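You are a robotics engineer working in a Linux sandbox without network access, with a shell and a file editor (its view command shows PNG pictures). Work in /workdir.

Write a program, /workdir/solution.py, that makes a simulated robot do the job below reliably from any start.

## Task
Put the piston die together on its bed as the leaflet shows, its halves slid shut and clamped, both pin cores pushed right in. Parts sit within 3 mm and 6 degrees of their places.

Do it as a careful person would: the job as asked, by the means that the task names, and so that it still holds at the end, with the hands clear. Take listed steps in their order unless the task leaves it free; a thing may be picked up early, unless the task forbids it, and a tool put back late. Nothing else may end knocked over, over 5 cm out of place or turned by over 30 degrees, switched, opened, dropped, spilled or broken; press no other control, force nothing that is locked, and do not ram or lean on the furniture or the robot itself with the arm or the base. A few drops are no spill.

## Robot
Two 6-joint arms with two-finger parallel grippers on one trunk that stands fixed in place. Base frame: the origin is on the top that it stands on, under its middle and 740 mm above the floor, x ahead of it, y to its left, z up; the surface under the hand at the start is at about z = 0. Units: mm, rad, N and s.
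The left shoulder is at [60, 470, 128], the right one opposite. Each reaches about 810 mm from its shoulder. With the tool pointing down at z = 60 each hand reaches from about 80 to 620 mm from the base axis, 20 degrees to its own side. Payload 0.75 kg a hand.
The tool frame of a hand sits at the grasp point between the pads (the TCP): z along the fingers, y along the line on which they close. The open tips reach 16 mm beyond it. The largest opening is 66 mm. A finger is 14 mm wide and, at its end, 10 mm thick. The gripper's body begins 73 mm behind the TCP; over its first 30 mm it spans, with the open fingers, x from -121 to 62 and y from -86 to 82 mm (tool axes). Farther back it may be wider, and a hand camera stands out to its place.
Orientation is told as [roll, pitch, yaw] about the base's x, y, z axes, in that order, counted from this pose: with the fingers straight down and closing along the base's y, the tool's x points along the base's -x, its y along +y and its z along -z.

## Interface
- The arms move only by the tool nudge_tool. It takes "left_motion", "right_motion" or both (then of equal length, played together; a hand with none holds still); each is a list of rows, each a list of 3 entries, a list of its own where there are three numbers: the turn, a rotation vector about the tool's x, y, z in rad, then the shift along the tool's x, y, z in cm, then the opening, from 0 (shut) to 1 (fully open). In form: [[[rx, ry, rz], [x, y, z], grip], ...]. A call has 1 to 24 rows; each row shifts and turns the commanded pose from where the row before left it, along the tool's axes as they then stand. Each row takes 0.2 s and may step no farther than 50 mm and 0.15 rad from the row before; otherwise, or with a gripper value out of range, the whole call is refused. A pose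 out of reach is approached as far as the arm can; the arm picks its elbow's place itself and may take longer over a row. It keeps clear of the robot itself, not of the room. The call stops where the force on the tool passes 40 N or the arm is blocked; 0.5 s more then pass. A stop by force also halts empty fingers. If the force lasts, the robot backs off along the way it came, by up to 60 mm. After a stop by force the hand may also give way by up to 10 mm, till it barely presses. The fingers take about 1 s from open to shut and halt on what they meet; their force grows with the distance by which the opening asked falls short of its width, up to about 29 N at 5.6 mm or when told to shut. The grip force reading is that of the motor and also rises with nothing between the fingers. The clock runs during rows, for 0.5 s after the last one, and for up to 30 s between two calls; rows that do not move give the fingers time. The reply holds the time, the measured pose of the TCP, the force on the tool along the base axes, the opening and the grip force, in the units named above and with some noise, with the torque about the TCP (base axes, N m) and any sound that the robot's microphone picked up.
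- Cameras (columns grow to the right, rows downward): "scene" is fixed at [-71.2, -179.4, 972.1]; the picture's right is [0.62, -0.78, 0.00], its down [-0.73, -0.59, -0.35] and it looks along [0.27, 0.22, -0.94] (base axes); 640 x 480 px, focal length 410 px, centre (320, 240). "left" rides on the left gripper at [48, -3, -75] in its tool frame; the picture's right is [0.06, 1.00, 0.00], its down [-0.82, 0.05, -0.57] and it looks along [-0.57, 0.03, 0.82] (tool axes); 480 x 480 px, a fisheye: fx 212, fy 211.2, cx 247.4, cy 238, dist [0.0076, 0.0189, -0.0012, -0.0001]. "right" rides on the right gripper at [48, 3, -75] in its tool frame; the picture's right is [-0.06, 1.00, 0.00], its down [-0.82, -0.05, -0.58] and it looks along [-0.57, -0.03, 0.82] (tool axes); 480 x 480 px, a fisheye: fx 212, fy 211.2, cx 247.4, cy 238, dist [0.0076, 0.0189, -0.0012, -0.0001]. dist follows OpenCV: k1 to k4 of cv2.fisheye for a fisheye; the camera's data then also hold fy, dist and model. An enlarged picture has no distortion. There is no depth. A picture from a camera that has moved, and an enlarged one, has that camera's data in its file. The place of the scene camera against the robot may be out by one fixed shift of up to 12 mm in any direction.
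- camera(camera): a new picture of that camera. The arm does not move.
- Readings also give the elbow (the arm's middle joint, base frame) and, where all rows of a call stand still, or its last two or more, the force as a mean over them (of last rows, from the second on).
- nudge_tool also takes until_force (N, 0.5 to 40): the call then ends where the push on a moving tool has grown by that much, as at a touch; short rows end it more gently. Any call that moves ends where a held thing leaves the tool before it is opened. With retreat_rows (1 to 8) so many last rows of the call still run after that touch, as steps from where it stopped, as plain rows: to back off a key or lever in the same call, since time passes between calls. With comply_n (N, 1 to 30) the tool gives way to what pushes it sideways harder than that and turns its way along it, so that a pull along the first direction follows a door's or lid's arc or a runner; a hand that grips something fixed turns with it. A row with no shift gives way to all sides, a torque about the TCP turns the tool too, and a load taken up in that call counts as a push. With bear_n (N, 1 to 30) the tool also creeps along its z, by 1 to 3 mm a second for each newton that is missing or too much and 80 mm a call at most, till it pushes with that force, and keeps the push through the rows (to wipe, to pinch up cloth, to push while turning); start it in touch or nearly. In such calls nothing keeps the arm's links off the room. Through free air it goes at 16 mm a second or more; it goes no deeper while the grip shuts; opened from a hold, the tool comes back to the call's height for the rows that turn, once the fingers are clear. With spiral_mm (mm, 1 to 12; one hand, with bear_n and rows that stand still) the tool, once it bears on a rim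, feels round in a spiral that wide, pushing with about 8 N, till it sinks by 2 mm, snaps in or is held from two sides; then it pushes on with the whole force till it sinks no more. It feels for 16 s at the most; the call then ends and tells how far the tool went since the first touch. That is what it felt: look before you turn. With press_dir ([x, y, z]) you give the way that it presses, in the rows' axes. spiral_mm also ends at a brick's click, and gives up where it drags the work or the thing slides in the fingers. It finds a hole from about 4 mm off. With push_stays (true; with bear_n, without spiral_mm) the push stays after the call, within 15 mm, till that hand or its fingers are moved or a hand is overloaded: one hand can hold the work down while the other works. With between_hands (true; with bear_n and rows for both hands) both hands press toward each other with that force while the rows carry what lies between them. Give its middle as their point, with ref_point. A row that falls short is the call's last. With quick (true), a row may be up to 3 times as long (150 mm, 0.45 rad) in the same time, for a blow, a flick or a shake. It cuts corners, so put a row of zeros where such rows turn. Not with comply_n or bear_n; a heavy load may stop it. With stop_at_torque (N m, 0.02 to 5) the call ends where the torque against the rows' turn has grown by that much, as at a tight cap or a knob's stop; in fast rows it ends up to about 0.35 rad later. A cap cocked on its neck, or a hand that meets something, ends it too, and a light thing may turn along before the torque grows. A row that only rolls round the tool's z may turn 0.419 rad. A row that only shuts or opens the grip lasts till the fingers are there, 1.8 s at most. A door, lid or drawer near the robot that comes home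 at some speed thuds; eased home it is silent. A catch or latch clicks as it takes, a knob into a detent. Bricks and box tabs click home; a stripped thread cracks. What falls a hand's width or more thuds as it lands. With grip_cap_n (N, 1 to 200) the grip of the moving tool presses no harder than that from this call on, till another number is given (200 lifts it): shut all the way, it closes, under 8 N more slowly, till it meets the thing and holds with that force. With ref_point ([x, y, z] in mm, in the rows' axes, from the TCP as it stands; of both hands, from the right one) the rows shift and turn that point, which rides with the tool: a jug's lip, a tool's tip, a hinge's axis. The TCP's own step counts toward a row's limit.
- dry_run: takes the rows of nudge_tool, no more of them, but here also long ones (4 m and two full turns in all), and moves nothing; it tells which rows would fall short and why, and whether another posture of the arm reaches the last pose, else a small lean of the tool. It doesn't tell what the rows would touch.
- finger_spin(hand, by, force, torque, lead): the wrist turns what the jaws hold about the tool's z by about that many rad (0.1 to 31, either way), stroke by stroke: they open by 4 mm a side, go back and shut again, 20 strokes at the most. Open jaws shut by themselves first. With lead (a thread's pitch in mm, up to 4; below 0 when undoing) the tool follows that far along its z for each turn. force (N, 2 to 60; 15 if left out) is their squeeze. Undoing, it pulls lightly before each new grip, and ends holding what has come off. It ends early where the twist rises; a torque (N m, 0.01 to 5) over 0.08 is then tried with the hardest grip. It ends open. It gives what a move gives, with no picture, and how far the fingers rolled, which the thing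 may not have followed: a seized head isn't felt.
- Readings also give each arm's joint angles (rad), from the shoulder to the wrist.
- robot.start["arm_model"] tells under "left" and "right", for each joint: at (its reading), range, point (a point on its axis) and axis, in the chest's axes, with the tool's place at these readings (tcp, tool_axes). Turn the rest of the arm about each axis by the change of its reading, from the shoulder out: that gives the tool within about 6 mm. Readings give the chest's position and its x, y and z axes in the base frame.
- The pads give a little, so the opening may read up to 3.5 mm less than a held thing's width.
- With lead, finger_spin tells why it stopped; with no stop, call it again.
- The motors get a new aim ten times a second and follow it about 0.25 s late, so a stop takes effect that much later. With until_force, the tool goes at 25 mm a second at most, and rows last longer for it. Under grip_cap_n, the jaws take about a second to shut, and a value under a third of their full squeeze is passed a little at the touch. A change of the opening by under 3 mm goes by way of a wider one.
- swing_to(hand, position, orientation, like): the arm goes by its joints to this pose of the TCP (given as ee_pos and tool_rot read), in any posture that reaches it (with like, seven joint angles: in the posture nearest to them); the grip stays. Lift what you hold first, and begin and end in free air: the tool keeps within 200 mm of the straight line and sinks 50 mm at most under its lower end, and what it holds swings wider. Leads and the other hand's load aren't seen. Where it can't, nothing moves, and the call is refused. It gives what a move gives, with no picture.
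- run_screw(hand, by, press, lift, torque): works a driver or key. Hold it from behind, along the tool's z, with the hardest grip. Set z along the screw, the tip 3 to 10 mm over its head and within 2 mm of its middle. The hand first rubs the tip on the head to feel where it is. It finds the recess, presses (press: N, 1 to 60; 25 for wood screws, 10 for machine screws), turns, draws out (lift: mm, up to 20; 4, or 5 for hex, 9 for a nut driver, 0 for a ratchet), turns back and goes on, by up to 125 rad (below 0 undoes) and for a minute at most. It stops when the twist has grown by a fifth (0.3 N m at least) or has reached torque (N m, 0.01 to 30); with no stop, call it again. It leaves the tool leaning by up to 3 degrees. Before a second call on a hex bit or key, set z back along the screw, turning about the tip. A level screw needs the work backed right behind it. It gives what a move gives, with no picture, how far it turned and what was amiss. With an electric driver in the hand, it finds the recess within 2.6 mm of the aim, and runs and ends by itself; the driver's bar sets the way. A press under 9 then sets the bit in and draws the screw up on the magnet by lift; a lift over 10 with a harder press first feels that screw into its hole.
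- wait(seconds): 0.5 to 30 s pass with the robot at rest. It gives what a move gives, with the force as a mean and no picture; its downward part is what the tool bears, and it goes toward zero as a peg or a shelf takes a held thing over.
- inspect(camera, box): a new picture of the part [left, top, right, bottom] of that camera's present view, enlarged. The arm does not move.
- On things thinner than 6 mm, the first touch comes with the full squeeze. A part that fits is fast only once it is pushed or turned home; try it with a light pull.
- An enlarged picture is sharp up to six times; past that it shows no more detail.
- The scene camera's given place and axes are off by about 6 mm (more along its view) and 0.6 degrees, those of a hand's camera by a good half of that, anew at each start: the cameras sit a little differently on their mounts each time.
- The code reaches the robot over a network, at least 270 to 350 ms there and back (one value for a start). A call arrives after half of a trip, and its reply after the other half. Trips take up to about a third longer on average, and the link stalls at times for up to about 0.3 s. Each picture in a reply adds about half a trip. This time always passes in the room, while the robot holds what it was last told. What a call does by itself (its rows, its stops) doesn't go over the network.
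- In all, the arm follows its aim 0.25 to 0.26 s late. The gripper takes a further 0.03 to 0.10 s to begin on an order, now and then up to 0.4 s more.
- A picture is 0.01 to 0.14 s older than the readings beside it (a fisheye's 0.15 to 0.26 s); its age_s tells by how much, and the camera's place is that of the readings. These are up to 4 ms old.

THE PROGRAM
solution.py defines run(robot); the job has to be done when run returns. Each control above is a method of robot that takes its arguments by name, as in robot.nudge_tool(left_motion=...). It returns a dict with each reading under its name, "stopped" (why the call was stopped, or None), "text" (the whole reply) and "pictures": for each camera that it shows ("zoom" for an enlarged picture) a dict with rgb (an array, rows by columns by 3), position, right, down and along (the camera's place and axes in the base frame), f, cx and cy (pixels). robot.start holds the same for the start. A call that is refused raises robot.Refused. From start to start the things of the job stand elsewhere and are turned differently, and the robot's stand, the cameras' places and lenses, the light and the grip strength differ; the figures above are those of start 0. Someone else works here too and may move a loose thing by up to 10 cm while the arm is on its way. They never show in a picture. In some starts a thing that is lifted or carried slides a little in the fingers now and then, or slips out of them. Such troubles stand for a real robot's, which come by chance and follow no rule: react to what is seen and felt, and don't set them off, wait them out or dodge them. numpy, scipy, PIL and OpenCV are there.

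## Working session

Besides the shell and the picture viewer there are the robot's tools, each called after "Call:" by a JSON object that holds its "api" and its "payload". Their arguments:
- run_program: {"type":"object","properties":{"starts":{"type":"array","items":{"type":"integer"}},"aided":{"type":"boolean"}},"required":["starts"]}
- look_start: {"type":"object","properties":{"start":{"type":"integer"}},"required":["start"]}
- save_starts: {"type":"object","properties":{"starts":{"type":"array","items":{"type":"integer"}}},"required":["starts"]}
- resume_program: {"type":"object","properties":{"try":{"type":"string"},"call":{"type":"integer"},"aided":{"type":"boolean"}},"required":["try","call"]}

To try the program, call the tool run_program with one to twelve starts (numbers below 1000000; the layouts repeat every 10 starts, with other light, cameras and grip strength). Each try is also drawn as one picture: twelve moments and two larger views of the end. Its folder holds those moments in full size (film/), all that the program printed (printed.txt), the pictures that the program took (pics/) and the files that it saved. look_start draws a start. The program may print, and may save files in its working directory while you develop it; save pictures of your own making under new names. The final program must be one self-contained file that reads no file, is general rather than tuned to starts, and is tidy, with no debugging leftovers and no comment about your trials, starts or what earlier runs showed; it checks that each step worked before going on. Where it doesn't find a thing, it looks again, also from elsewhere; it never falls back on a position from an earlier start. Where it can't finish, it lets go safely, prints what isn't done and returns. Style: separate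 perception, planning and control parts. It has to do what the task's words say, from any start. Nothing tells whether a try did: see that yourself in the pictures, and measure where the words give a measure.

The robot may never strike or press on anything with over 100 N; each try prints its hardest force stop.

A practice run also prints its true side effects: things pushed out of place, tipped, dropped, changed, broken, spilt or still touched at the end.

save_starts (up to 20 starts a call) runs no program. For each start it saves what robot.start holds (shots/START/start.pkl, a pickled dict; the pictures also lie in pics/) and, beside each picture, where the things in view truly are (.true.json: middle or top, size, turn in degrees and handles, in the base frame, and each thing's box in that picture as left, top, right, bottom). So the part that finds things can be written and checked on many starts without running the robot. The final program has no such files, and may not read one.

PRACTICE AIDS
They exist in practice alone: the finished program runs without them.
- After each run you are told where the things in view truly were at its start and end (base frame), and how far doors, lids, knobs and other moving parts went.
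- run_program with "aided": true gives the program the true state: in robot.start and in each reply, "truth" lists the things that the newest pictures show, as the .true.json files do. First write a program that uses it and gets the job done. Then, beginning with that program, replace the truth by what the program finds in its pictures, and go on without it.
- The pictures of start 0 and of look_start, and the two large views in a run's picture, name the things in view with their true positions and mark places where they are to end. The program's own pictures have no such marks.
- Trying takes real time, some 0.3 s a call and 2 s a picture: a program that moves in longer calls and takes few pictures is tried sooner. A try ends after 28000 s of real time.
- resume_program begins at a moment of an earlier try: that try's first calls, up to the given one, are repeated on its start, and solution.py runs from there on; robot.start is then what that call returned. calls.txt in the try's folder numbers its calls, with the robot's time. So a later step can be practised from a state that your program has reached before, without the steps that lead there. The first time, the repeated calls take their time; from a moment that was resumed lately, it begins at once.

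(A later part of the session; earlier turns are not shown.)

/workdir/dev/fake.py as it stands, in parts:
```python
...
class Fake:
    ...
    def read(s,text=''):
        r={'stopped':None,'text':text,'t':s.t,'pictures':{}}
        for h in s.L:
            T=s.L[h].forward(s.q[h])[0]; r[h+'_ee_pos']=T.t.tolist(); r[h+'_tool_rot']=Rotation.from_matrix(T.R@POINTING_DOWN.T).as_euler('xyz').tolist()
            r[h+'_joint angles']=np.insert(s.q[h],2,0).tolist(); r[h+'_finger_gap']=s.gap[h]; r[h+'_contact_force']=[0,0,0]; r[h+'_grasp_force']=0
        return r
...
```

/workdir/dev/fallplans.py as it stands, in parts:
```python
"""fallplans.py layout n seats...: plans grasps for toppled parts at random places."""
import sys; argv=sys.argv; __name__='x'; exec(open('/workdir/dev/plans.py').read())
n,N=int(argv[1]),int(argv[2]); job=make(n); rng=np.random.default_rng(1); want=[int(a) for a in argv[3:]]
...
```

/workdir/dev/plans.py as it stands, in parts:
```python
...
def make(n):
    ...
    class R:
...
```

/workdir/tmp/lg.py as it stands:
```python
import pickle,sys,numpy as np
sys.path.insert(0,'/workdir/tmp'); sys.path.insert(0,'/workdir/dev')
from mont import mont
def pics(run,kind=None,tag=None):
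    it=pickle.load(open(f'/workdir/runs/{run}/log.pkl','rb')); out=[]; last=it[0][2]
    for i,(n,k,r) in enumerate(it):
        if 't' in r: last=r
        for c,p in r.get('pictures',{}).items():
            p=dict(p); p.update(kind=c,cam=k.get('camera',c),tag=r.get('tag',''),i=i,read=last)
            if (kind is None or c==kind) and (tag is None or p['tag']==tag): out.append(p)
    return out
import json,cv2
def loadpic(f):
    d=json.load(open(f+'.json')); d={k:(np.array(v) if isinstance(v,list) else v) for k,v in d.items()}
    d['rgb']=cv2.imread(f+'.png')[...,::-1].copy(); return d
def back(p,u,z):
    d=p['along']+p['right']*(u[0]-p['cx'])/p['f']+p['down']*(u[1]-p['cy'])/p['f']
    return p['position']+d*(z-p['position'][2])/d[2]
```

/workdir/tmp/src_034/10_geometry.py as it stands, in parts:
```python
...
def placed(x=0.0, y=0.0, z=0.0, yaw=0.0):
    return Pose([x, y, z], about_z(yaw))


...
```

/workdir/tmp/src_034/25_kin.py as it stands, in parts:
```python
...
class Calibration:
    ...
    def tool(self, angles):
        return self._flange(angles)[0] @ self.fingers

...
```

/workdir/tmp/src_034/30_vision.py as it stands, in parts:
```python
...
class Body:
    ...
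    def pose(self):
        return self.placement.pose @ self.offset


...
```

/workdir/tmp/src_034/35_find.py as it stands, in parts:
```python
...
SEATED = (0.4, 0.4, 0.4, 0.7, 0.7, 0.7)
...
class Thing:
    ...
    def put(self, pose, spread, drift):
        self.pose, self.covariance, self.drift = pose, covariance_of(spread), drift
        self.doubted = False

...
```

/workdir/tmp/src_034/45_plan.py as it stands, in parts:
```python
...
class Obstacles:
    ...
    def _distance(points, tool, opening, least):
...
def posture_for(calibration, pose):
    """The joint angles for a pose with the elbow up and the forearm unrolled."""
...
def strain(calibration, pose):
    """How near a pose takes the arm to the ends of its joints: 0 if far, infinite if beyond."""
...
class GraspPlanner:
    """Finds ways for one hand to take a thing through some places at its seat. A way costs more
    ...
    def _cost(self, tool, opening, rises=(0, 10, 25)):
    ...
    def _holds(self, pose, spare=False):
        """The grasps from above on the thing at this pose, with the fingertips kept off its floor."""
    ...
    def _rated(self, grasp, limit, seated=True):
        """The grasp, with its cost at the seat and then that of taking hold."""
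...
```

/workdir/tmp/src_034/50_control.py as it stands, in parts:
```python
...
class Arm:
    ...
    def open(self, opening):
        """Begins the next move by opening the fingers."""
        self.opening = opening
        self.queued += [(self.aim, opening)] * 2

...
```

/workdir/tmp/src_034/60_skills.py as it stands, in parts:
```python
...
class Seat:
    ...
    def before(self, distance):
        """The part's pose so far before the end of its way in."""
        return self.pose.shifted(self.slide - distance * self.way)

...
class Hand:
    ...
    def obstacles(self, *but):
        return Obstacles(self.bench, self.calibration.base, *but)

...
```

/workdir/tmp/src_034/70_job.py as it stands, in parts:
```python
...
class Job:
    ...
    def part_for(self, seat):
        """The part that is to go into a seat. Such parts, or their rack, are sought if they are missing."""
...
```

```bash
cd /workdir; cat dev/env.py; sed -n 40,200p dev/tools.py | grep -n "class Run" -A32; cat dev/plans.py
```

```text
import glob
for f in sorted(glob.glob('/workdir/src/*.py'))+['/workdir/dev/tools.py']: exec(compile(open(f).read(),f,'exec'))
50:class Run:
51-    def __init__(s,n,start="*"):
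52-        s.dir=glob.glob(f"/workdir/runs/{n:03d}_start{start}")[0]; s.log=load_log(s.dir); s.states=pickle.load(open(s.dir+'/states.pkl','rb'))
53-    def picture(s,c):
54-        st=s.states[c]; d=list(s.log[st['i']][2]['pictures'].values())[0]
55-        return Picture(d,Picture(s.log[0][2]['pictures'][st['hand']]).table,'zoom' not in s.log[st['i']][2]['pictures'])
56-    def view(s,c,shapes={},spread=(2,2,2,3,3,3),shared=None):
57-        """picture, camera, bodies; things free; shared: dict idx->Placement"""
58-        st=s.states[c]; cam=Placement(Pose(*st['cam']),(2,2,2,1,1,1)); out=[]
59-        def mk(name,pl,**k): return shapes[name].body(pl,**k) if name in shapes else Body(KINDS[name].mesh,pl,**k)
60-        for idx,name,p,_ in st['things']:
61-            pl=Placement(Pose(*p),None if name=='bed' else FIXED if name in SEATS else spread)
62-            if shared is not None: pl=shared.setdefault(idx,pl)
63-            out.append(mk(name,pl))
64-        if st['held']: out.append(mk(st['held'][0],Placement(Pose(*st['held'][1]),spread)))
65-        return s.picture(c),cam,out+gripper_bodies(cam,cam.pose.inverse@Pose(*st['tool']),st['gap'])
66-def sheet(sets,cols=4,size=440,g=.7):
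67-    ims=[]
68-    for p in sets:
69-        q=copy.copy(p); q.picture=copy.copy(p.picture); q.picture.rgb=gam(p.picture.rgb,g); im=overlay(q,1); ims.append(im if im.shape[0]==im.shape[1]==size else cv2.resize(im[:,(im.shape[1]-im.shape[0])//2:][:,:im.shape[0]],(size,size),interpolation=cv2.INTER_AREA))
70-    while len(ims)%cols: ims.append(ims[0]*0)
71-    cv2.imwrite('/workdir/tmp/m.png',np.vstack([np.hstack(ims[i:i+cols]) for i in range(0,len(ims),cols)])[...,::-1])
"""plans.py layouts...: plans every grasp from the true poses."""
exec(open('/workdir/dev/env.py').read()); exec(open('/workdir/dev/truth.py').read()); exec(open('/workdir/dev/fake.py').read())
import time
def make(n):
    S=pickle.load(open(f'/workdir/shots/{n}/start.pkl','rb'))
    class R:
        start=S
        class Refused(Exception): pass
        def swing_to(s,**k): return S
    Eye.measure_fingers=lambda s,p:None; Arm.can_follow=lambda s,p:True; Hand.park=lambda s:None
    job=Job(R()); T=true_poses(n); job.bench.bed.pose=T[0][1]
    for nm,p in T[1:]: job.bench.add(nm).put(p,SEATED,SEATED)
    job.bench.leaflet=placed(*LEAF[n%10][:2],0,LEAF[n%10][2]); return job
if __name__=='__main__':
  for n in map(int,sys.argv[1:]):
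    job=make(n); out=[]; t0=time.time()
    for seat in job.seats:
        try: t=job.part_for(seat); h,g,_=job.choose(t,seat); out.append(f'{h.arm.hand[0]}{g.cost:.0f}/{180-(t.pose@g.pose).tilt:.0f}')
        except Trouble as e: out.append('NONE:'+seat.label); t=[t for t in job.named(seat.name) if not t.fitted][0]
        t.put(seat.pose,SEATED,SEATED); t.fitted=True
    print(n,' '.join(out),f'{time.time()-t0:.0f}s',flush=True)
```

```bash
cd /workdir; cat > tmp/pin98.py <<'P'
exec(open('/workdir/dev/plans.py').read().split("if __name__")[0])
for n in (8,7,5,0):
  job=make(n)
  for seat in job.seats[:8]:
    t=job.part_for(seat); t.put(seat.pose,SEATED,SEATED); t.fitted=True
  seat=job.seats[8]; thing=job.part_for(seat); hand=job.hands[0]
  places=[seat.before(0),seat.pose,seat.before(seat.entry+12)]
  ob=hand.obstacles(thing); pl=GraspPlanner(hand.calibration,ob,thing,places)
  print(n,thing.pose.t)
  for g in pl._holds(thing.pose):
    pl._rated(g,1e9); tool=g.source@g.pose; st=places[0]@placed(yaw=g.spin)@g.pose
    rb=ob._distance(ob.robot,tool,30,60)
    if n==8 or g.cost<40: print(f' cost {g.cost:.1f} x {tool.R[:,0]} z {tool.R[:,2]} robot {rb:.1f} pick {pl._cost(tool,35,(0,8,20,40)):.1f} strain {strain(hand.calibration,tool):.1f} seat x {st.R[:,0]} cost',[round(pl._cost(p@placed(yaw=g.spin)@g.pose,28),1) for p in places], posture_for(hand.calibration,st))
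P
OMP_NUM_THREADS=1 python tmp/pin98.py; python - <<'P'
import pickle,numpy as np
for r in ('037_start98','034_start88','034_start87','031_start57','031_start58'):
    s=pickle.load(open(f'/workdir/runs/{r}/log.pkl','rb'))[0][2]; print(r,s['chest position'],s['chest axes'][0],s['arm_model']['right']['point'][:2])
P
```

```text
8 [ 170.  -340.    14.8]
 cost 8.6 x [-0. -1.  0.] z [-0.  0. -1.] robot 24.0 pick 1.7 strain 0.0 seat x [ 0. -1.  0.] cost [np.float64(6.9), np.float64(6.9), np.float64(3.3)] [ 1.32  0.22  1.9  -0.31  0.97 -0.08]
 cost 49.3 x [-0.   -0.98  0.17] z [-0.   -0.17 -0.98] robot 31.3 pick 3.1 strain 0.0 seat x [-0.04 -0.98  0.17] cost [np.float64(46.0), np.float64(46.0), np.float64(3.7)] [ 1.34  0.33  1.75 -0.31  1.19 -0.07]
 cost 11.7 x [-0.   -0.98 -0.17] z [-0.    0.17 -0.98] robot 8.4 pick 6.4 strain 0.1 seat x [-0.   -0.98 -0.17] cost [np.float64(5.3), np.float64(5.3), np.float64(2.7)] [ 1.14  0.17  1.96  0.1   0.85 -0.48]
 cost 90.6 x [-0.   -0.94  0.34] z [-0.   -0.34 -0.94] robot 31.6 pick 4.9 strain 0.0 seat x [ 0.   -0.94  0.34] cost [np.float64(86.5), np.float64(86.5), np.float64(4.0)] [ 1.24  0.48  1.51 -0.11  1.48 -0.3 ]
 cost 56.7 x [-0.   -0.94 -0.34] z [-0.    0.34 -0.94] robot -2.2 pick 50.3 strain 1.0 seat x [-0.   -0.94 -0.34] cost [np.float64(6.3), np.float64(6.3), np.float64(4.0)] [ 1.1   0.09  2.11  0.26  0.65 -0.66]
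 cost 98.0 x [-0.   -0.85  0.53] z [-0.   -0.53 -0.85] robot 31.4 pick 7.2 strain 0.0 seat x [ 0.   -0.85  0.53] cost [np.float64(90.1), np.float64(90.1), np.float64(7.8)] [ 1.27  0.63  1.32 -0.16  1.72 -0.28]
 cost 64.1 x [-0.   -0.85 -0.53] z [-0.    0.53 -0.85] robot -11.7 pick 56.4 strain 1.7 seat x [-0.   -0.85 -0.53] cost [np.float64(7.6), np.float64(7.6), np.float64(5.5)] [ 1.04  0.04  2.26  0.68  0.44 -1.1 ]
 cost 144.3 x [-0.   -0.75  0.66] z [-0.   -0.66 -0.75] robot 32.2 pick 8.6 strain 0.0 seat x [ 0.   -0.75  0.66] cost [np.float64(135.7), np.float64(135.7), np.float64(61.1)] [ 1.28  0.75  1.18 -0.2   1.9  -0.29]
 cost 67.8 x [-0.   -0.75 -0.66] z [-0.    0.66 -0.75] robot -15.3 pick 59.3 strain 2.1 seat x [-0.   -0.75 -0.66] cost [np.float64(8.5), np.float64(8.5), np.float64(6.6)] [ 0.98  0.03  2.37  1.27  0.39 -1.71]
 cost inf x [ 0.   -0.66  0.75] z [-0.   -0.75 -0.66] robot 31.5 pick 232.3 strain 0.0 seat x [-0.75 -0.66  0.  ] cost [inf, inf, inf] [ 1.55  1.06  1.17 -0.98  2.2   0.85]
 cost 70.0 x [-0.   -0.66 -0.75] z [ 0.    0.75 -0.66] robot -15.6 pick 60.6 strain 2.1 seat x [-0.2  -0.66 -0.73] cost [np.float64(9.4), np.float64(9.4), np.float64(8.0)] [ 0.83  0.12  2.37  1.51  0.69 -1.9 ]
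7 [ 170.  -340.    14.8]
 cost 8.6 x [-0. -1.  0.] z [-0.  0. -1.] robot 24.0 pick 1.7 strain 0.0 seat x [ 0. -1.  0.] cost [np.float64(6.9), np.float64(6.9), np.float64(3.3)] [ 1.32  0.22  1.9  -0.31  0.97 -0.08]
 cost 11.7 x [-0.   -0.98 -0.17] z [-0.    0.17 -0.98] robot 8.4 pick 6.4 strain 0.1 seat x [-0.   -0.98 -0.17] cost [np.float64(5.3), np.float64(5.3), np.float64(2.7)] [ 1.14  0.17  1.96  0.09  0.85 -0.48]
5 [ 170.  -290.    14.8]
 cost 8.6 x [-0. -1.  0.] z [-0.  0. -1.] robot 56.0 pick 1.7 strain 0.0 seat x [ 0. -1.  0.] cost [np.float64(6.9), np.float64(6.9), np.float64(3.3)] [ 1.35  0.36  1.69 -0.29  1.05 -0.08]
 cost 8.6 x [-0.   -0.98 -0.17] z [-0.    0.17 -0.98] robot 33.8 pick 3.3 strain 0.0 seat x [-0.   -0.98 -0.17] cost [np.float64(5.3), np.float64(5.3), np.float64(2.7)] [ 1.2   0.3   1.77  0.08  0.91 -0.42]
 cost 11.7 x [-0.   -0.94 -0.34] z [-0.    0.34 -0.94] robot 13.3 pick 5.4 strain 0.0 seat x [-0.   -0.94 -0.34] cost [np.float64(6.3), np.float64(6.3), np.float64(4.0)] [ 1.16  0.22  1.93  0.22  0.69 -0.56]
0 [ 170.  -240.    14.8]
 cost 8.6 x [-0. -1.  0.] z [-0.  0. -1.] robot 60.0 pick 1.7 strain 0.0 seat x [ 0. -1.  0.] cost [np.float64(6.9), np.float64(6.9), np.float64(3.3)] [ 1.37  0.51  1.44 -0.28  1.15 -0.09]
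 cost 8.6 x [-0.   -0.98 -0.17] z [-0.    0.17 -0.98] robot 60.0 pick 3.3 strain 0.0 seat x [-0.   -0.98 -0.17] cost [np.float64(5.3), np.float64(5.3), np.float64(2.7)] [ 1.24  0.44  1.55  0.07  0.99 -0.37]
 cost 11.3 x [-0.   -0.94 -0.34] z [-0.    0.34 -0.94] robot 43.0 pick 5.0 strain 0.0 seat x [-0.   -0.94 -0.34] cost [np.float64(6.3), np.float64(6.3), np.float64(4.0)] [ 1.21  0.35  1.72  0.18  0.75 -0.48]
 cost 14.9 x [-0.   -0.85 -0.53] z [-0.    0.53 -0.85] robot 12.5 pick 7.2 strain 0.2 seat x [-0.   -0.85 -0.53] cost [np.float64(7.6), np.float64(7.6), np.float64(5.5)] [ 1.17  0.28  1.91  0.47  0.48 -0.77]
037_start98 [-0.1, 0.1, 128.1] [1.0, -0.0002, 0.0] [[60.0, -470.0, -48.0], [60.0, -470.0, 0.0]]
034_start88 [-0.0, -0.0, 128.0] [1.0, -0.0002, 0.0] [[60.0, -470.0, -48.0], [60.0, -470.0, 0.0]]
034_start87 [-0.1, 0.1, 127.9] [1.0, 0.0, 0.0] [[60.0, -470.0, -48.0], [60.0, -470.0, 0.0]]
031_start57 [-0.1, -0.0, 128.0] [1.0, -0.0002, 0.0] [[60.0, -470.0, -48.0], [60.0, -470.0, 0.0]]
031_start58 [-0.0, -0.1, 127.8] [1.0, -0.0002, 0.0] [[60.0, -470.0, -48.0], [60.0, -470.0, 0.0]]
```

```bash
cd /workdir; for s in 98 140 141; do echo == $s; sed -n '14,75p' runs/036_start$s/calls.txt | awk '{printf "%s:%s:%s ", $1,$2,substr($4,1,3)}'; echo; ls runs/036_start$s/pics | grep png | head -40 | tr '\n' ' '; echo; done; cat tmp/raw.py
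```

```text
== 98
14:41.7:cam 15:47.0:nud 16:47.3:cam 17:77.8:dry 18:83.8:nud 19:84.8:nud 20:85.0:cam 21:87.9:nud 22:88.2:ins 23:90.8:nud 24:92.2:nud 25:92.5:ins 26:98.8:nud 27:99.8:nud 28:100.1:cam 29:100.9:ins 30:103.7:nud 31:104.0:ins 32:106.7:nud 33:108.7:nud 34:110.9:nud 35:113.1:nud 36:116.6:nud 37:116.9:ins 38:118.1:dry 39:122.8:nud 40:123.1:cam 41:125.8:nud 42:126.1:ins 43:128.9:nud 44:130.9:nud 45:133.0:nud 46:134.8:nud 47:136.4:nud 48:137.8:nud 49:138.1:ins 50:141.3:nud 51:143.9:nud 52:144.4:dry 53:151.0:nud 54:153.2:nud 55:153.5:cam 56:162.5:dry 57:165.3:nud 58:165.7:cam 59:166.4:ins 60:174.6:dry 61:180.6:nud 62:182.5:nud 63:182.8:cam 64:185.5:nud 65:185.8:ins 66:188.7:nud 67:190.3:nud 68:190.6:ins 69:196.8:nud 70:198.2:nud 71:198.5:cam 72:199.3:ins 73:201.8:nud 74:202.1:ins 75:204.2:nud 
000_left.png 000_right.png 000_scene.png 006_right.png 009_right.png 012_right.png 016_left.png 019_left.png 022_left.png 028_left.png 030_zoom.png 034_zoom.png 038_left.png 039_zoom.png 041_zoom.png 049_zoom.png 053_left.png 055_zoom.png 063_zoom.png 071_left.png 075_left.png 076_zoom.png 081_left.png 084_zoom.png 087_zoom.png 091_left.png 092_zoom.png 094_zoom.png 096_zoom.png 102_zoom.png 108_left.png 111_zoom.png 114_zoom.png 118_left.png 119_zoom.png 121_zoom.png 123_zoom.png 125_zoom.png 137_zoom.png 140_left.png 
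== 140
14:44.6:cam 15:50.5:nud 16:50.9:cam 17:81.5:dry 18:87.5:nud 19:88.8:nud 20:89.2:cam 21:92.0:nud 22:92.3:ins 23:95.3:nud 24:97.0:nud 25:97.4:ins 26:103.7:nud 27:104.9:nud 28:105.3:cam 29:106.2:ins 30:108.8:nud 31:109.2:ins 32:112.1:nud 33:114.0:nud 34:116.3:nud 35:118.2:nud 36:121.7:nud 37:122.1:ins 38:123.4:dry 39:129.3:nud 40:132.3:nud 41:132.7:cam 42:135.5:nud 43:135.9:ins 44:138.8:nud 45:140.5:nud 46:140.9:ins 47:144.3:nud 48:147.1:nud 49:147.6:dry 50:151.8:nud 51:152.2:cam 52:160.8:dry 53:163.8:nud 54:164.2:cam 55:164.9:ins 56:172.9:dry 57:176.9:nud 58:177.3:cam 59:180.1:nud 60:180.5:ins 61:183.3:nud 62:185.0:nud 63:185.4:ins 64:191.8:nud 65:193.2:nud 66:193.7:cam 67:194.7:ins 68:197.3:nud 69:197.7:ins 70:200.5:nud 71:202.9:nud 72:204.7:nud 73:208.2:nud 74:208.7:ins 75:209.9:dry 
000_left.png 000_right.png 000_scene.png 006_right.png 009_right.png 012_right.png 016_left.png 019_left.png 022_left.png 028_left.png 030_zoom.png 034_zoom.png 038_left.png 039_zoom.png 041_zoom.png 049_zoom.png 054_left.png 056_zoom.png 060_zoom.png 066_left.png 070_left.png 071_zoom.png 075_left.png 077_zoom.png 081_zoom.png 085_left.png 086_zoom.png 088_zoom.png 094_zoom.png 097_left.png 100_zoom.png 103_zoom.png 107_left.png 108_zoom.png 110_zoom.png 119_zoom.png 123_left.png 125_zoom.png 128_zoom.png 131_left.png 
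== 141
14:43.0:cam 15:48.4:nud 16:48.7:cam 17:79.2:dry 18:85.3:nud 19:86.5:nud 20:86.9:cam 21:89.8:nud 22:90.2:ins 23:92.9:nud 24:94.5:nud 25:94.8:ins 26:98.6:nud 27:101.4:nud 28:101.9:dry 29:108.5:nud 30:110.6:nud 31:111.0:cam 32:121.1:dry 33:124.0:nud 34:124.4:cam 35:125.2:ins 36:134.2:dry 37:140.1:nud 38:142.1:nud 39:142.4:cam 40:145.3:nud 41:145.6:ins 42:148.5:nud 43:150.4:nud 44:152.4:nud 45:154.1:nud 46:155.6:nud 47:155.9:ins 48:162.2:nud 49:163.3:nud 50:163.6:cam 51:164.5:ins 52:167.2:nud 53:167.6:ins 54:170.3:nud 55:172.1:nud 56:174.4:nud 57:176.3:nud 58:179.8:nud 59:180.2:ins 60:181.3:dry 61:187.3:nud 62:190.1:nud 63:190.5:cam 64:193.2:nud 65:193.6:ins 66:196.5:nud 67:198.1:nud 68:198.5:ins 69:204.9:nud 70:206.4:nud 71:206.8:cam 72:207.6:ins 73:210.2:nud 74:210.6:ins 75:212.7:nud 
000_left.png 000_right.png 000_scene.png 006_right.png 009_right.png 012_right.png 016_left.png 019_left.png 022_left.png 028_left.png 030_zoom.png 034_zoom.png 042_left.png 046_left.png 047_zoom.png 053_left.png 055_zoom.png 062_zoom.png 066_left.png 067_zoom.png 069_zoom.png 076_zoom.png 081_left.png 083_zoom.png 087_zoom.png 090_left.png 091_zoom.png 094_zoom.png 096_zoom.png 102_zoom.png 105_left.png 107_zoom.png 111_zoom.png 114_left.png 116_zoom.png 118_zoom.png 120_zoom.png 129_zoom.png 133_left.png 135_zoom.png 
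# raw.py RUN start:call ... : plain pictures
import sys; exec(open('/workdir/dev/env.py').read())
ims=[]; Rs={}
for a in sys.argv[2:]:
    s,c=a.split(':'); R=Rs.setdefault(s,None) or Run(int(sys.argv[1]),s); Rs[s]=R; c=min(R.states,key=lambda k:abs(k-int(c)))
    im=np.ascontiguousarray(cv2.resize(gam(R.picture(c).rgb,.8),(480,480))); cv2.putText(im,f'{s}:{c}',(4,16),0,.5,(255,255,0),1); ims.append(im)
n=3 if len(ims)>4 else 2
while len(ims)%n: ims.append(ims[0]*0)
cv2.imwrite('/workdir/tmp/m.png',np.vstack([np.hstack(ims[i:i+n]) for i in range(0,len(ims),n)])[...,::-1])
```

```bash
cd /workdir; cat > tmp/pp.py <<'P'
# pp.py RUN start:picnumber ... : the program's own pictures
import sys,glob,cv2,numpy as np,json
ims=[]
for a in sys.argv[2:]:
    s,c=a.split(':'); f=glob.glob(f'/workdir/runs/{sys.argv[1]}_start{s}/pics/{int(c):03d}_*.png')[0]
    im=cv2.resize((255*(cv2.imread(f)/255.)**.8).astype(np.uint8),(400,400)); cv2.putText(im,a,(4,16),0,.5,(0,255,255),1); ims.append(im)
n=4 if len(ims)>6 else 3
while len(ims)%n: ims.append(ims[0]*0)
cv2.imwrite('/workdir/tmp/m.png',np.vstack([np.hstack(ims[i:i+n]) for i in range(0,len(ims),n)]))
P
python tmp/pp.py 036 98:55 98:63 98:71 98:76 140:56 140:60 140:66 140:71 141:30 141:34 141:42 141:47
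```

```text
(no output)
```

View /workdir/tmp/m.png

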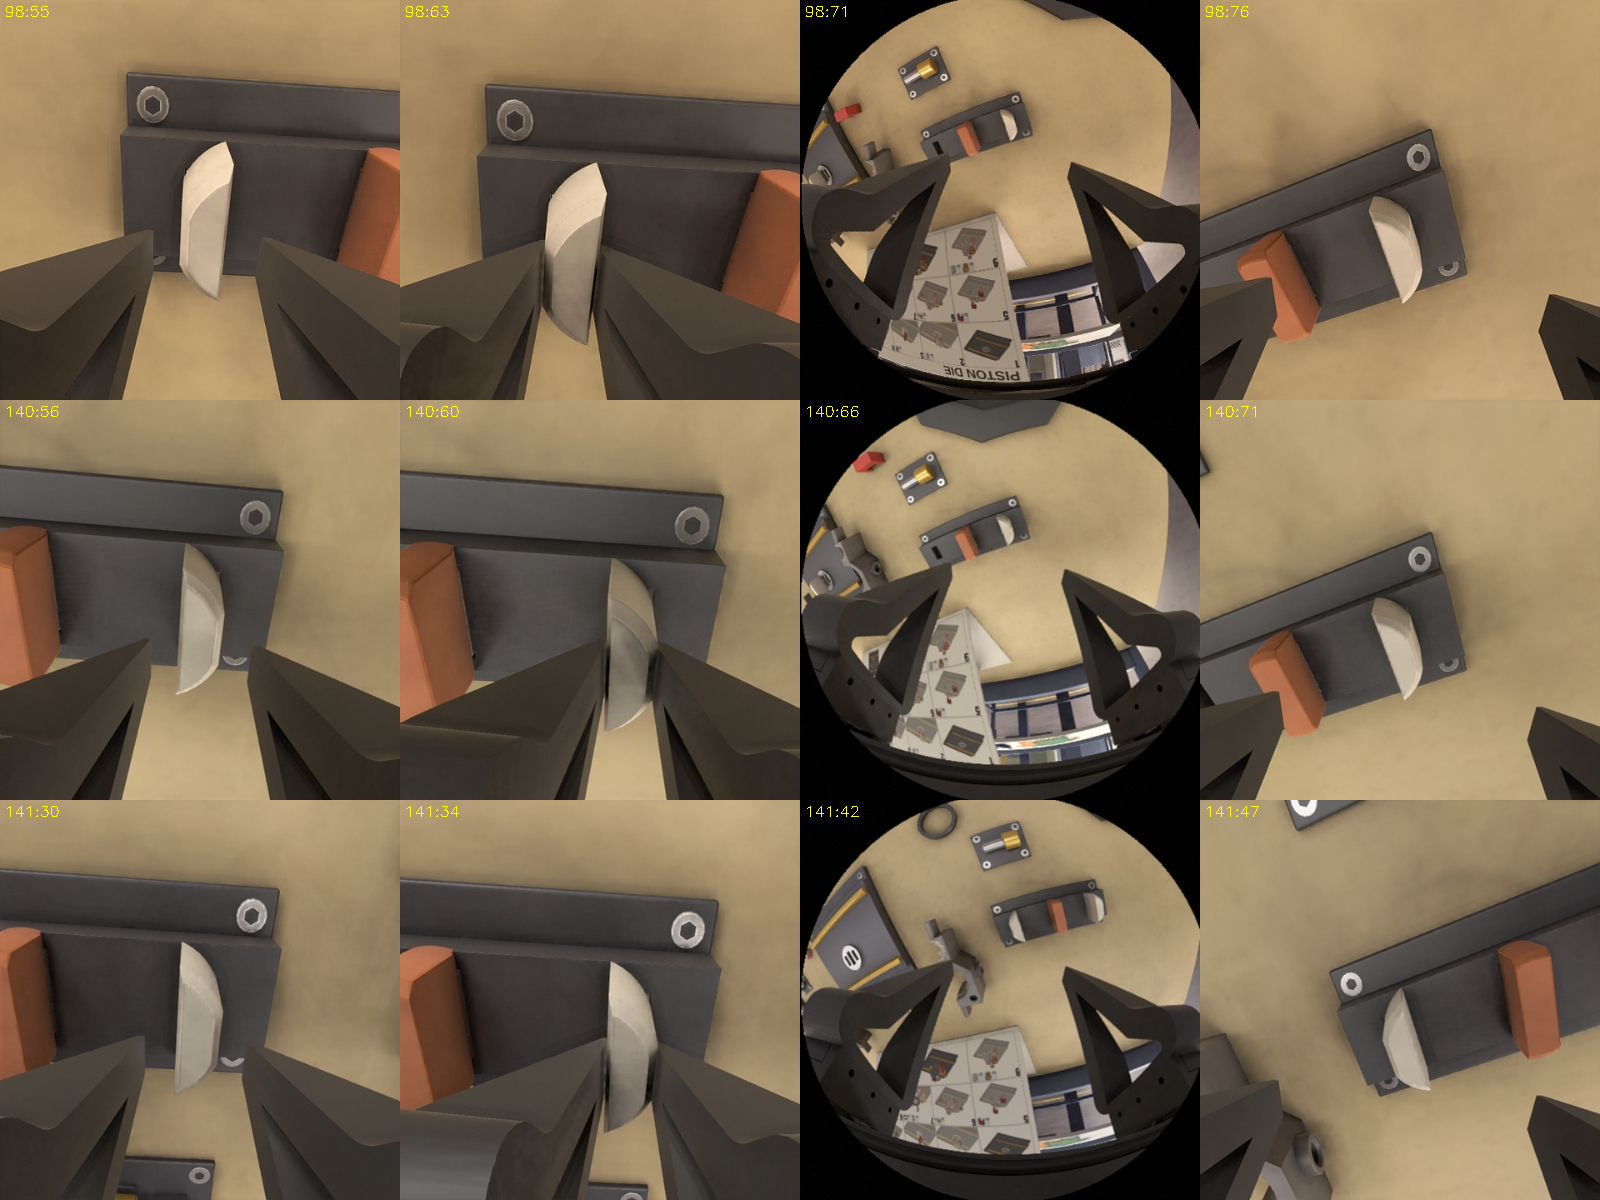

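```bash
cd /workdir; cat > dev/opts.py <<'P'
SKIP=range(3,16); GO_ON=False; DROPS=()
P
```

```text
(no output)
```

Call:
{"api": "run_program", "payload": {"starts": [98,140,141]}}

```text
start 98: the program ran to its end; ended at 231 s after 99 calls; force stops 0; side effects: none; picture: runs/038_start98/film.png
truly, at the start (base frame, mm): side core middle [275.0, 321.0, 28.0], turned 90.0 degrees; side core middle [275.0, 219.0, 28.0], turned -90.0 degrees; wedge core middle [275.0, 270.0, 28.0], turned -90.0 degrees; left die half middle [294.0, 112.0, 24.0], turned -114.0 degrees; die clamp middle [153.0, 97.0, 17.0], turned -103.0 degrees; pin core middle [170.0, 236.0, 15.0], turned 0.0 degrees; dowel middle [206.0, -435.0, 19.0], turned -90.0 degrees; right die half middle [307.0, -226.0, 24.0], turned -85.0 degrees; die clamp middle [66.0, 196.0, 17.0], turned -78.0 degrees; pin core middle [170.0, -336.0, 15.0], turned 180.0 degrees; dowel middle [254.0, -435.0, 19.0], turned -90.0 degrees; ring insert middle [54.0, 287.0, 5.0], turned -64.0 degrees; crown die middle [268.0, -312.0, 12.0], turned -89.0 degrees; feeder sleeve middle [116.0, -161.0, 18.0], turned -113.0 degrees; foam filter middle [-1.0, -204.0, 9.0], turned -109.0 degrees; pouring cup middle [159.0, -253.0, 20.0], turned -99.0 degrees
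truly, at the end (base frame, mm): side core middle [210.0, -38.0, 35.0], turned 90.0 degrees; side core middle [210.0, -62.0, 35.0], turned -90.0 degrees; wedge core middle [210.0, -50.0, 35.0], turned 90.0 degrees; left die half middle [294.0, 112.0, 24.0], turned -114.0 degrees; die clamp middle [153.0, 97.0, 17.0], turned -103.0 degrees; pin core middle [170.0, 236.0, 15.0], turned 0.0 degrees; dowel middle [206.0, -435.0, 19.0], turned -90.0 degrees; right die half middle [307.0, -226.0, 24.0], turned -85.0 degrees; die clamp middle [66.0, 196.0, 17.0], turned -78.0 degrees; pin core middle [170.0, -336.0, 15.0], turned 180.0 degrees; dowel middle [254.0, -435.0, 19.0], turned -90.0 degrees; ring insert middle [54.0, 287.0, 5.0], turned -64.0 degrees; crown die middle [268.0, -312.0, 12.0], turned -89.0 degrees; feeder sleeve middle [116.0, -161.0, 18.0], turned -113.0 degrees; foam filter middle [-1.0, -204.0, 9.0], turned -109.0 degrees; pouring cup middle [159.0, -253.0, 20.0], turned -99.0 degrees

start 140: the program ran to its end; ended at 222 s after 83 calls; force stops 0; side effects: none; picture: runs/038_start140/film.png
truly, at the start (base frame, mm): side core middle [275.0, 421.0, 28.0], turned 90.0 degrees; side core middle [275.0, 319.0, 28.0], turned -90.0 degrees; wedge core middle [275.0, 370.0, 28.0], turned -90.0 degrees; left die half middle [235.0, 186.0, 24.0], turned -103.0 degrees; die clamp middle [69.0, 140.0, 17.0], turned -73.0 degrees; pin core middle [170.0, 336.0, 15.0], turned 0.0 degrees; dowel middle [206.0, -335.0, 19.0], turned -90.0 degrees; right die half middle [268.0, -100.0, 24.0], turned -106.0 degrees; die clamp middle [108.0, 283.0, 17.0], turned -94.0 degrees; pin core middle [170.0, -236.0, 15.0], turned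 180.0 degrees; dowel middle [254.0, -335.0, 19.0], turned -90.0 degrees; ring insert middle [32.0, 334.0, 5.0], turned -81.0 degrees; crown die middle [368.0, -226.0, 12.0], turned -96.0 degrees; pouring cup middle [41.0, -274.0, 20.0], turned -121.0 degrees; leaflet middle [509.0, 110.0, 133.0], turned -83.0 degrees
truly, at the end (base frame, mm): side core middle [210.0, 62.0, 35.0], turned 90.0 degrees; side core middle [210.0, 38.0, 35.0], turned -90.0 degrees; wedge core middle [210.0, 50.0, 35.0], turned 90.0 degrees; left die half middle [235.0, 186.0, 24.0], turned -103.0 degrees; die clamp middle [69.0, 140.0, 17.0], turned -73.0 degrees; pin core middle [170.0, 336.0, 15.0], turned 0.0 degrees; dowel middle [206.0, -335.0, 19.0], turned -90.0 degrees; right die half middle [268.0, -100.0, 24.0], turned -106.0 degrees; pin core middle [170.0, -236.0, 15.0], turned 180.0 degrees; dowel middle [254.0, -335.0, 19.0], turned -90.0 degrees; crown die middle [368.0, -226.0, 12.0], turned -96.0 degrees; foam filter middle [8.0, -162.0, 9.0], turned -98.0 degrees; pouring cup middle [41.0, -274.0, 20.0], turned -121.0 degrees; leaflet middle [509.0, 110.0, 133.0], turned -83.0 degrees

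start 141: the program ran to its end; ended at 240 s after 99 calls; force stops 0; side effects: none; picture: runs/038_start141/film.png
truly, at the start (base frame, mm): side core middle [275.0, 371.0, 28.0], turned 90.0 degrees; side core middle [275.0, 269.0, 28.0], turned -90.0 degrees; wedge core middle [275.0, 320.0, 28.0], turned -90.0 degrees; left die half middle [304.0, 185.0, 24.0], turned -96.0 degrees; die clamp middle [52.0, 81.0, 17.0], turned -101.0 degrees; pin core middle [170.0, 286.0, 15.0], turned 0.0 degrees; dowel middle [206.0, -385.0, 19.0], turned -90.0 degrees; right die half middle [333.0, -164.0, 24.0], turned -102.0 degrees; die clamp middle [-8.0, 141.0, 17.0], turned -90.0 degrees; pin core middle [170.0, -286.0, 15.0], turned 180.0 degrees; dowel middle [254.0, -385.0, 19.0], turned -90.0 degrees; ring insert middle [103.0, 224.0, 5.0], turned -122.0 degrees; crown die middle [355.0, -307.0, 12.0], turned -54.0 degrees; feeder sleeve middle [26.0, -114.0, 18.0], turned -111.0 degrees; foam filter middle [130.0, -162.0, 9.0], turned -69.0 degrees; pouring cup middle [14.0, -309.0, 20.0], turned -88.0 degrees
truly, at the end (base frame, mm): side core middle [210.0, 12.0, 35.0], turned 90.0 degrees; side core middle [210.0, -12.0, 35.0], turned -90.0 degrees; wedge core middle [210.0, 0.0, 35.0], turned 90.0 degrees; left die half middle [304.0, 185.0, 24.0], turned -96.0 degrees; die clamp middle [52.0, 81.0, 17.0], turned -101.0 degrees; pin core middle [170.0, 286.0, 15.0], turned 0.0 degrees; dowel middle [206.0, -385.0, 19.0], turned -90.0 degrees; right die half middle [333.0, -164.0, 24.0], turned -102.0 degrees; die clamp middle [-8.0, 141.0, 17.0], turned -90.0 degrees; pin core middle [170.0, -286.0, 15.0], turned 180.0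 degrees; dowel middle [254.0, -385.0, 19.0], turned -90.0 degrees; ring insert middle [103.0, 224.0, 5.0], turned -122.0 degrees; crown die middle [355.0, -307.0, 12.0], turned -54.0 degrees; feeder sleeve middle [26.0, -114.0, 18.0], turned -111.0 degrees; foam filter middle [130.0, -162.0, 9.0], turned -69.0 degrees; pouring cup middle [14.0, -309.0, 20.0], turned -88.0 degrees
```

```bash
cd /workdir; for s in 98 140 141; do echo "#### $s"; grep -v -E "judge|line|feed" runs/038_start$s/trace.txt | cut -c1-170; done; python - <<'P'
import pickle,numpy as np
np.set_printoptions(precision=2,suppress=True,linewidth=170)
for s in (98,140,141):
    items=pickle.load(open(f'/workdir/runs/038_start{s}/log.pkl','rb'))
    for i,(n,k,r) in enumerate(items):
        if n=='nudge_tool' and ('grip_cap_n' in k or r.get('stopped')): print(s,i,r['t'],r['left_ee_pos'],r['left_contact_force'],r['left_wrist_torque'],r['left_finger_gap'],r['left_grasp_force'],r['stopped'])
P
```

```text
#### 98
drops ()
== 0 right side core at call 16 t=46 wall=87 cpu=45
  [17] grasp left 4.26 10.90 0.32 0.00 right side core
  [23] at grasp [-0.02  0.78  0.23]
  [25] held True  [-0.29  0.01  0.64] [0.65 0.15 0.12] 10.6
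  [39] done [0.24 0.05 1.29] 0.71
== 1 left side core at call 39 t=117 wall=129 cpu=49
  [40] grasp left 8.06 10.90 0.12 0.00 left side core
  [46] at grasp [ 0.57 -0.08 -0.  ]
  [60] fed 16.17 [ 0.2  -2.35  0.  ]
  [69] done [-0.09  0.34  1.06] 0.61
== 2 wedge core at call 69 t=169 wall=173 cpu=53
  [70] grasp left 5.51 38.20 0.71 0.00 wedge core
  [75] at grasp [ 0.04 -0.24  0.16]
  [81] held True  [-0.41 -0.    0.12] [ 0.12 -1.32 -0.02] 37.0
  [83] held True  [0.58 0.02 0.08] [-0.05  2.68  0.11] 37.0
  [85] held True  [-0.58 -0.08 -0.1 ] [ 0.31 -2.8   0.02] 37.0
  [87] held True  [0.52 0.08 0.11] [-0.37  2.68 -0.09] 37.0
  [98] done [0.09 0.14 0.85] 0.60
The die is put together.
end 230.4 230.47855353355408 {'swing_to': 1.1, 'nudge_tool': 99.3, 'camera': 16.8, 'dry_run': 9.9, 'inspect': 31.8}
#### 140
drops ()
== 0 right side core at call 16 t=49 wall=92 cpu=45
  [17] grasp left 3.02 10.90 0.87 0.00 right side core
  [23] at grasp [-0.01 -0.24 -0.07]
  [29] held True  [ 0.46 -0.15  2.13] [-0.05 -2.05  0.39] 10.8
  [36] fed 1.13 [ 0.71  0.21 -0.  ]
  [38] done [-0.01 -0.25  0.45] 0.53
== 1 left side core at call 38 t=121 wall=136 cpu=49
  [39] grasp left 6.52 10.90 0.12 0.00 left side core
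  [45] at grasp [-0.31  0.95 -0.74]
  [47] held True  [ 0.32  0.04 -0.24] [ 1.08 -0.96 -0.36] 10.5
  [58] done [ 0.57  0.4  -0.96] 1.04
== 2 wedge core at call 58 t=163 wall=170 cpu=52
  [59] grasp left 5.33 38.20 1.48 0.00 wedge core
  [64] at grasp [-0.18 -0.9   0.55]
  [66] held True  [-0.71  0.17  0.53] [ 0.09 -1.78 -0.07] 37.3
  [70] held True slip [-0.14  0.12  5.14] [-0.34 -0.62  1.49] 37.4
  [82] done [-0.36  0.18  0.71] 0.97
The die is put together.
end 221.5 220.53395462036133 {'swing_to': 1.2, 'nudge_tool': 93.8, 'camera': 16.9, 'dry_run': 11.0, 'inspect': 22.3}
#### 141
drops ()
== 0 right side core at call 16 t=48 wall=89 cpu=43
  [17] grasp left 2.92 10.90 0.11 0.00 right side core
  [23] at grasp [-1.27 -1.05  1.04]
  [25] at grasp [ 0.55  0.89 -2.62]
  [26] at grasp [ 0.08  0.66 -1.87]
  [27] at grasp [ 0.19  0.13 -1.8 ]
  [44] done [-0.13 -0.07  1.06] 0.52
== 1 left side core at call 44 t=128 wall=136 cpu=47
  [45] grasp left 7.53 10.90 0.09 0.00 left side core
  [51] at grasp [-1.18 -0.63  0.68]
  [65] done [ 0.09 -0.16  1.07] 0.42
== 2 wedge core at call 65 t=170 wall=170 cpu=50
  [66] grasp left 4.95 38.20 1.00 0.00 wedge core
  [71] at grasp [ 1.43 -1.12  1.72]
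  [73] at grasp [ 1.55 -0.81  0.01]
  [75] at grasp [-0.07 -1.4  -3.07]
  [76] at grasp [ 0.32 -0.18 -2.07]
  [98] done [0.16 0.03 0.45] 0.88
The die is put together.
end 239.7 232.72363424301147 {'swing_to': 1.3, 'nudge_tool': 105.4, 'camera': 17.0, 'dry_run': 10.7, 'inspect': 26.6}
98 24 90.9 [274.3, 221.6, 56.0] [0.6, -0.7, 6.9] [0.06, 0.12, 0.0] 10.6 32.7 None
98 47 134.2 [278.8, 323.7, 55.6] [-1.1, 0.5, 1.8] [-0.05, -0.13, 0.02] 10.7 32.6 None
98 76 183.3 [277.1, 276.7, 48.8] [-1.0, 1.4, 2.3] [-0.09, -0.04, 0.03] 37.0 33.0 None
140 24 95.8 [268.2, 316.4, 55.4] [1.2, -0.2, 7.3] [0.08, 0.04, -0.1] 10.8 27.7 None
140 46 139.8 [278.0, 419.4, 55.2] [-0.4, -1.1, 3.4] [-0.01, 0.06, -0.01] 10.5 28.3 None
140 65 178.1 [273.2, 370.6, 48.7] [-0.4, -0.4, 3.2] [-0.05, 0.04, -0.01] 37.3 27.4 None
141 28 101.1 [272.2, 273.2, 59.5] [3.0, -2.8, 0.7] [0.06, 0.05, -0.05] 10.7 26.3 None
141 52 145.7 [279.0, 372.4, 55.4] [0.3, 0.4, 5.0] [-0.03, 0.05, 0.02] 10.5 27.0 None
141 77 194.4 [273.7, 325.7, 53.1] [1.9, -0.5, -0.3] [-0.07, -0.08, -0.03] 37.5 27.1 None
```

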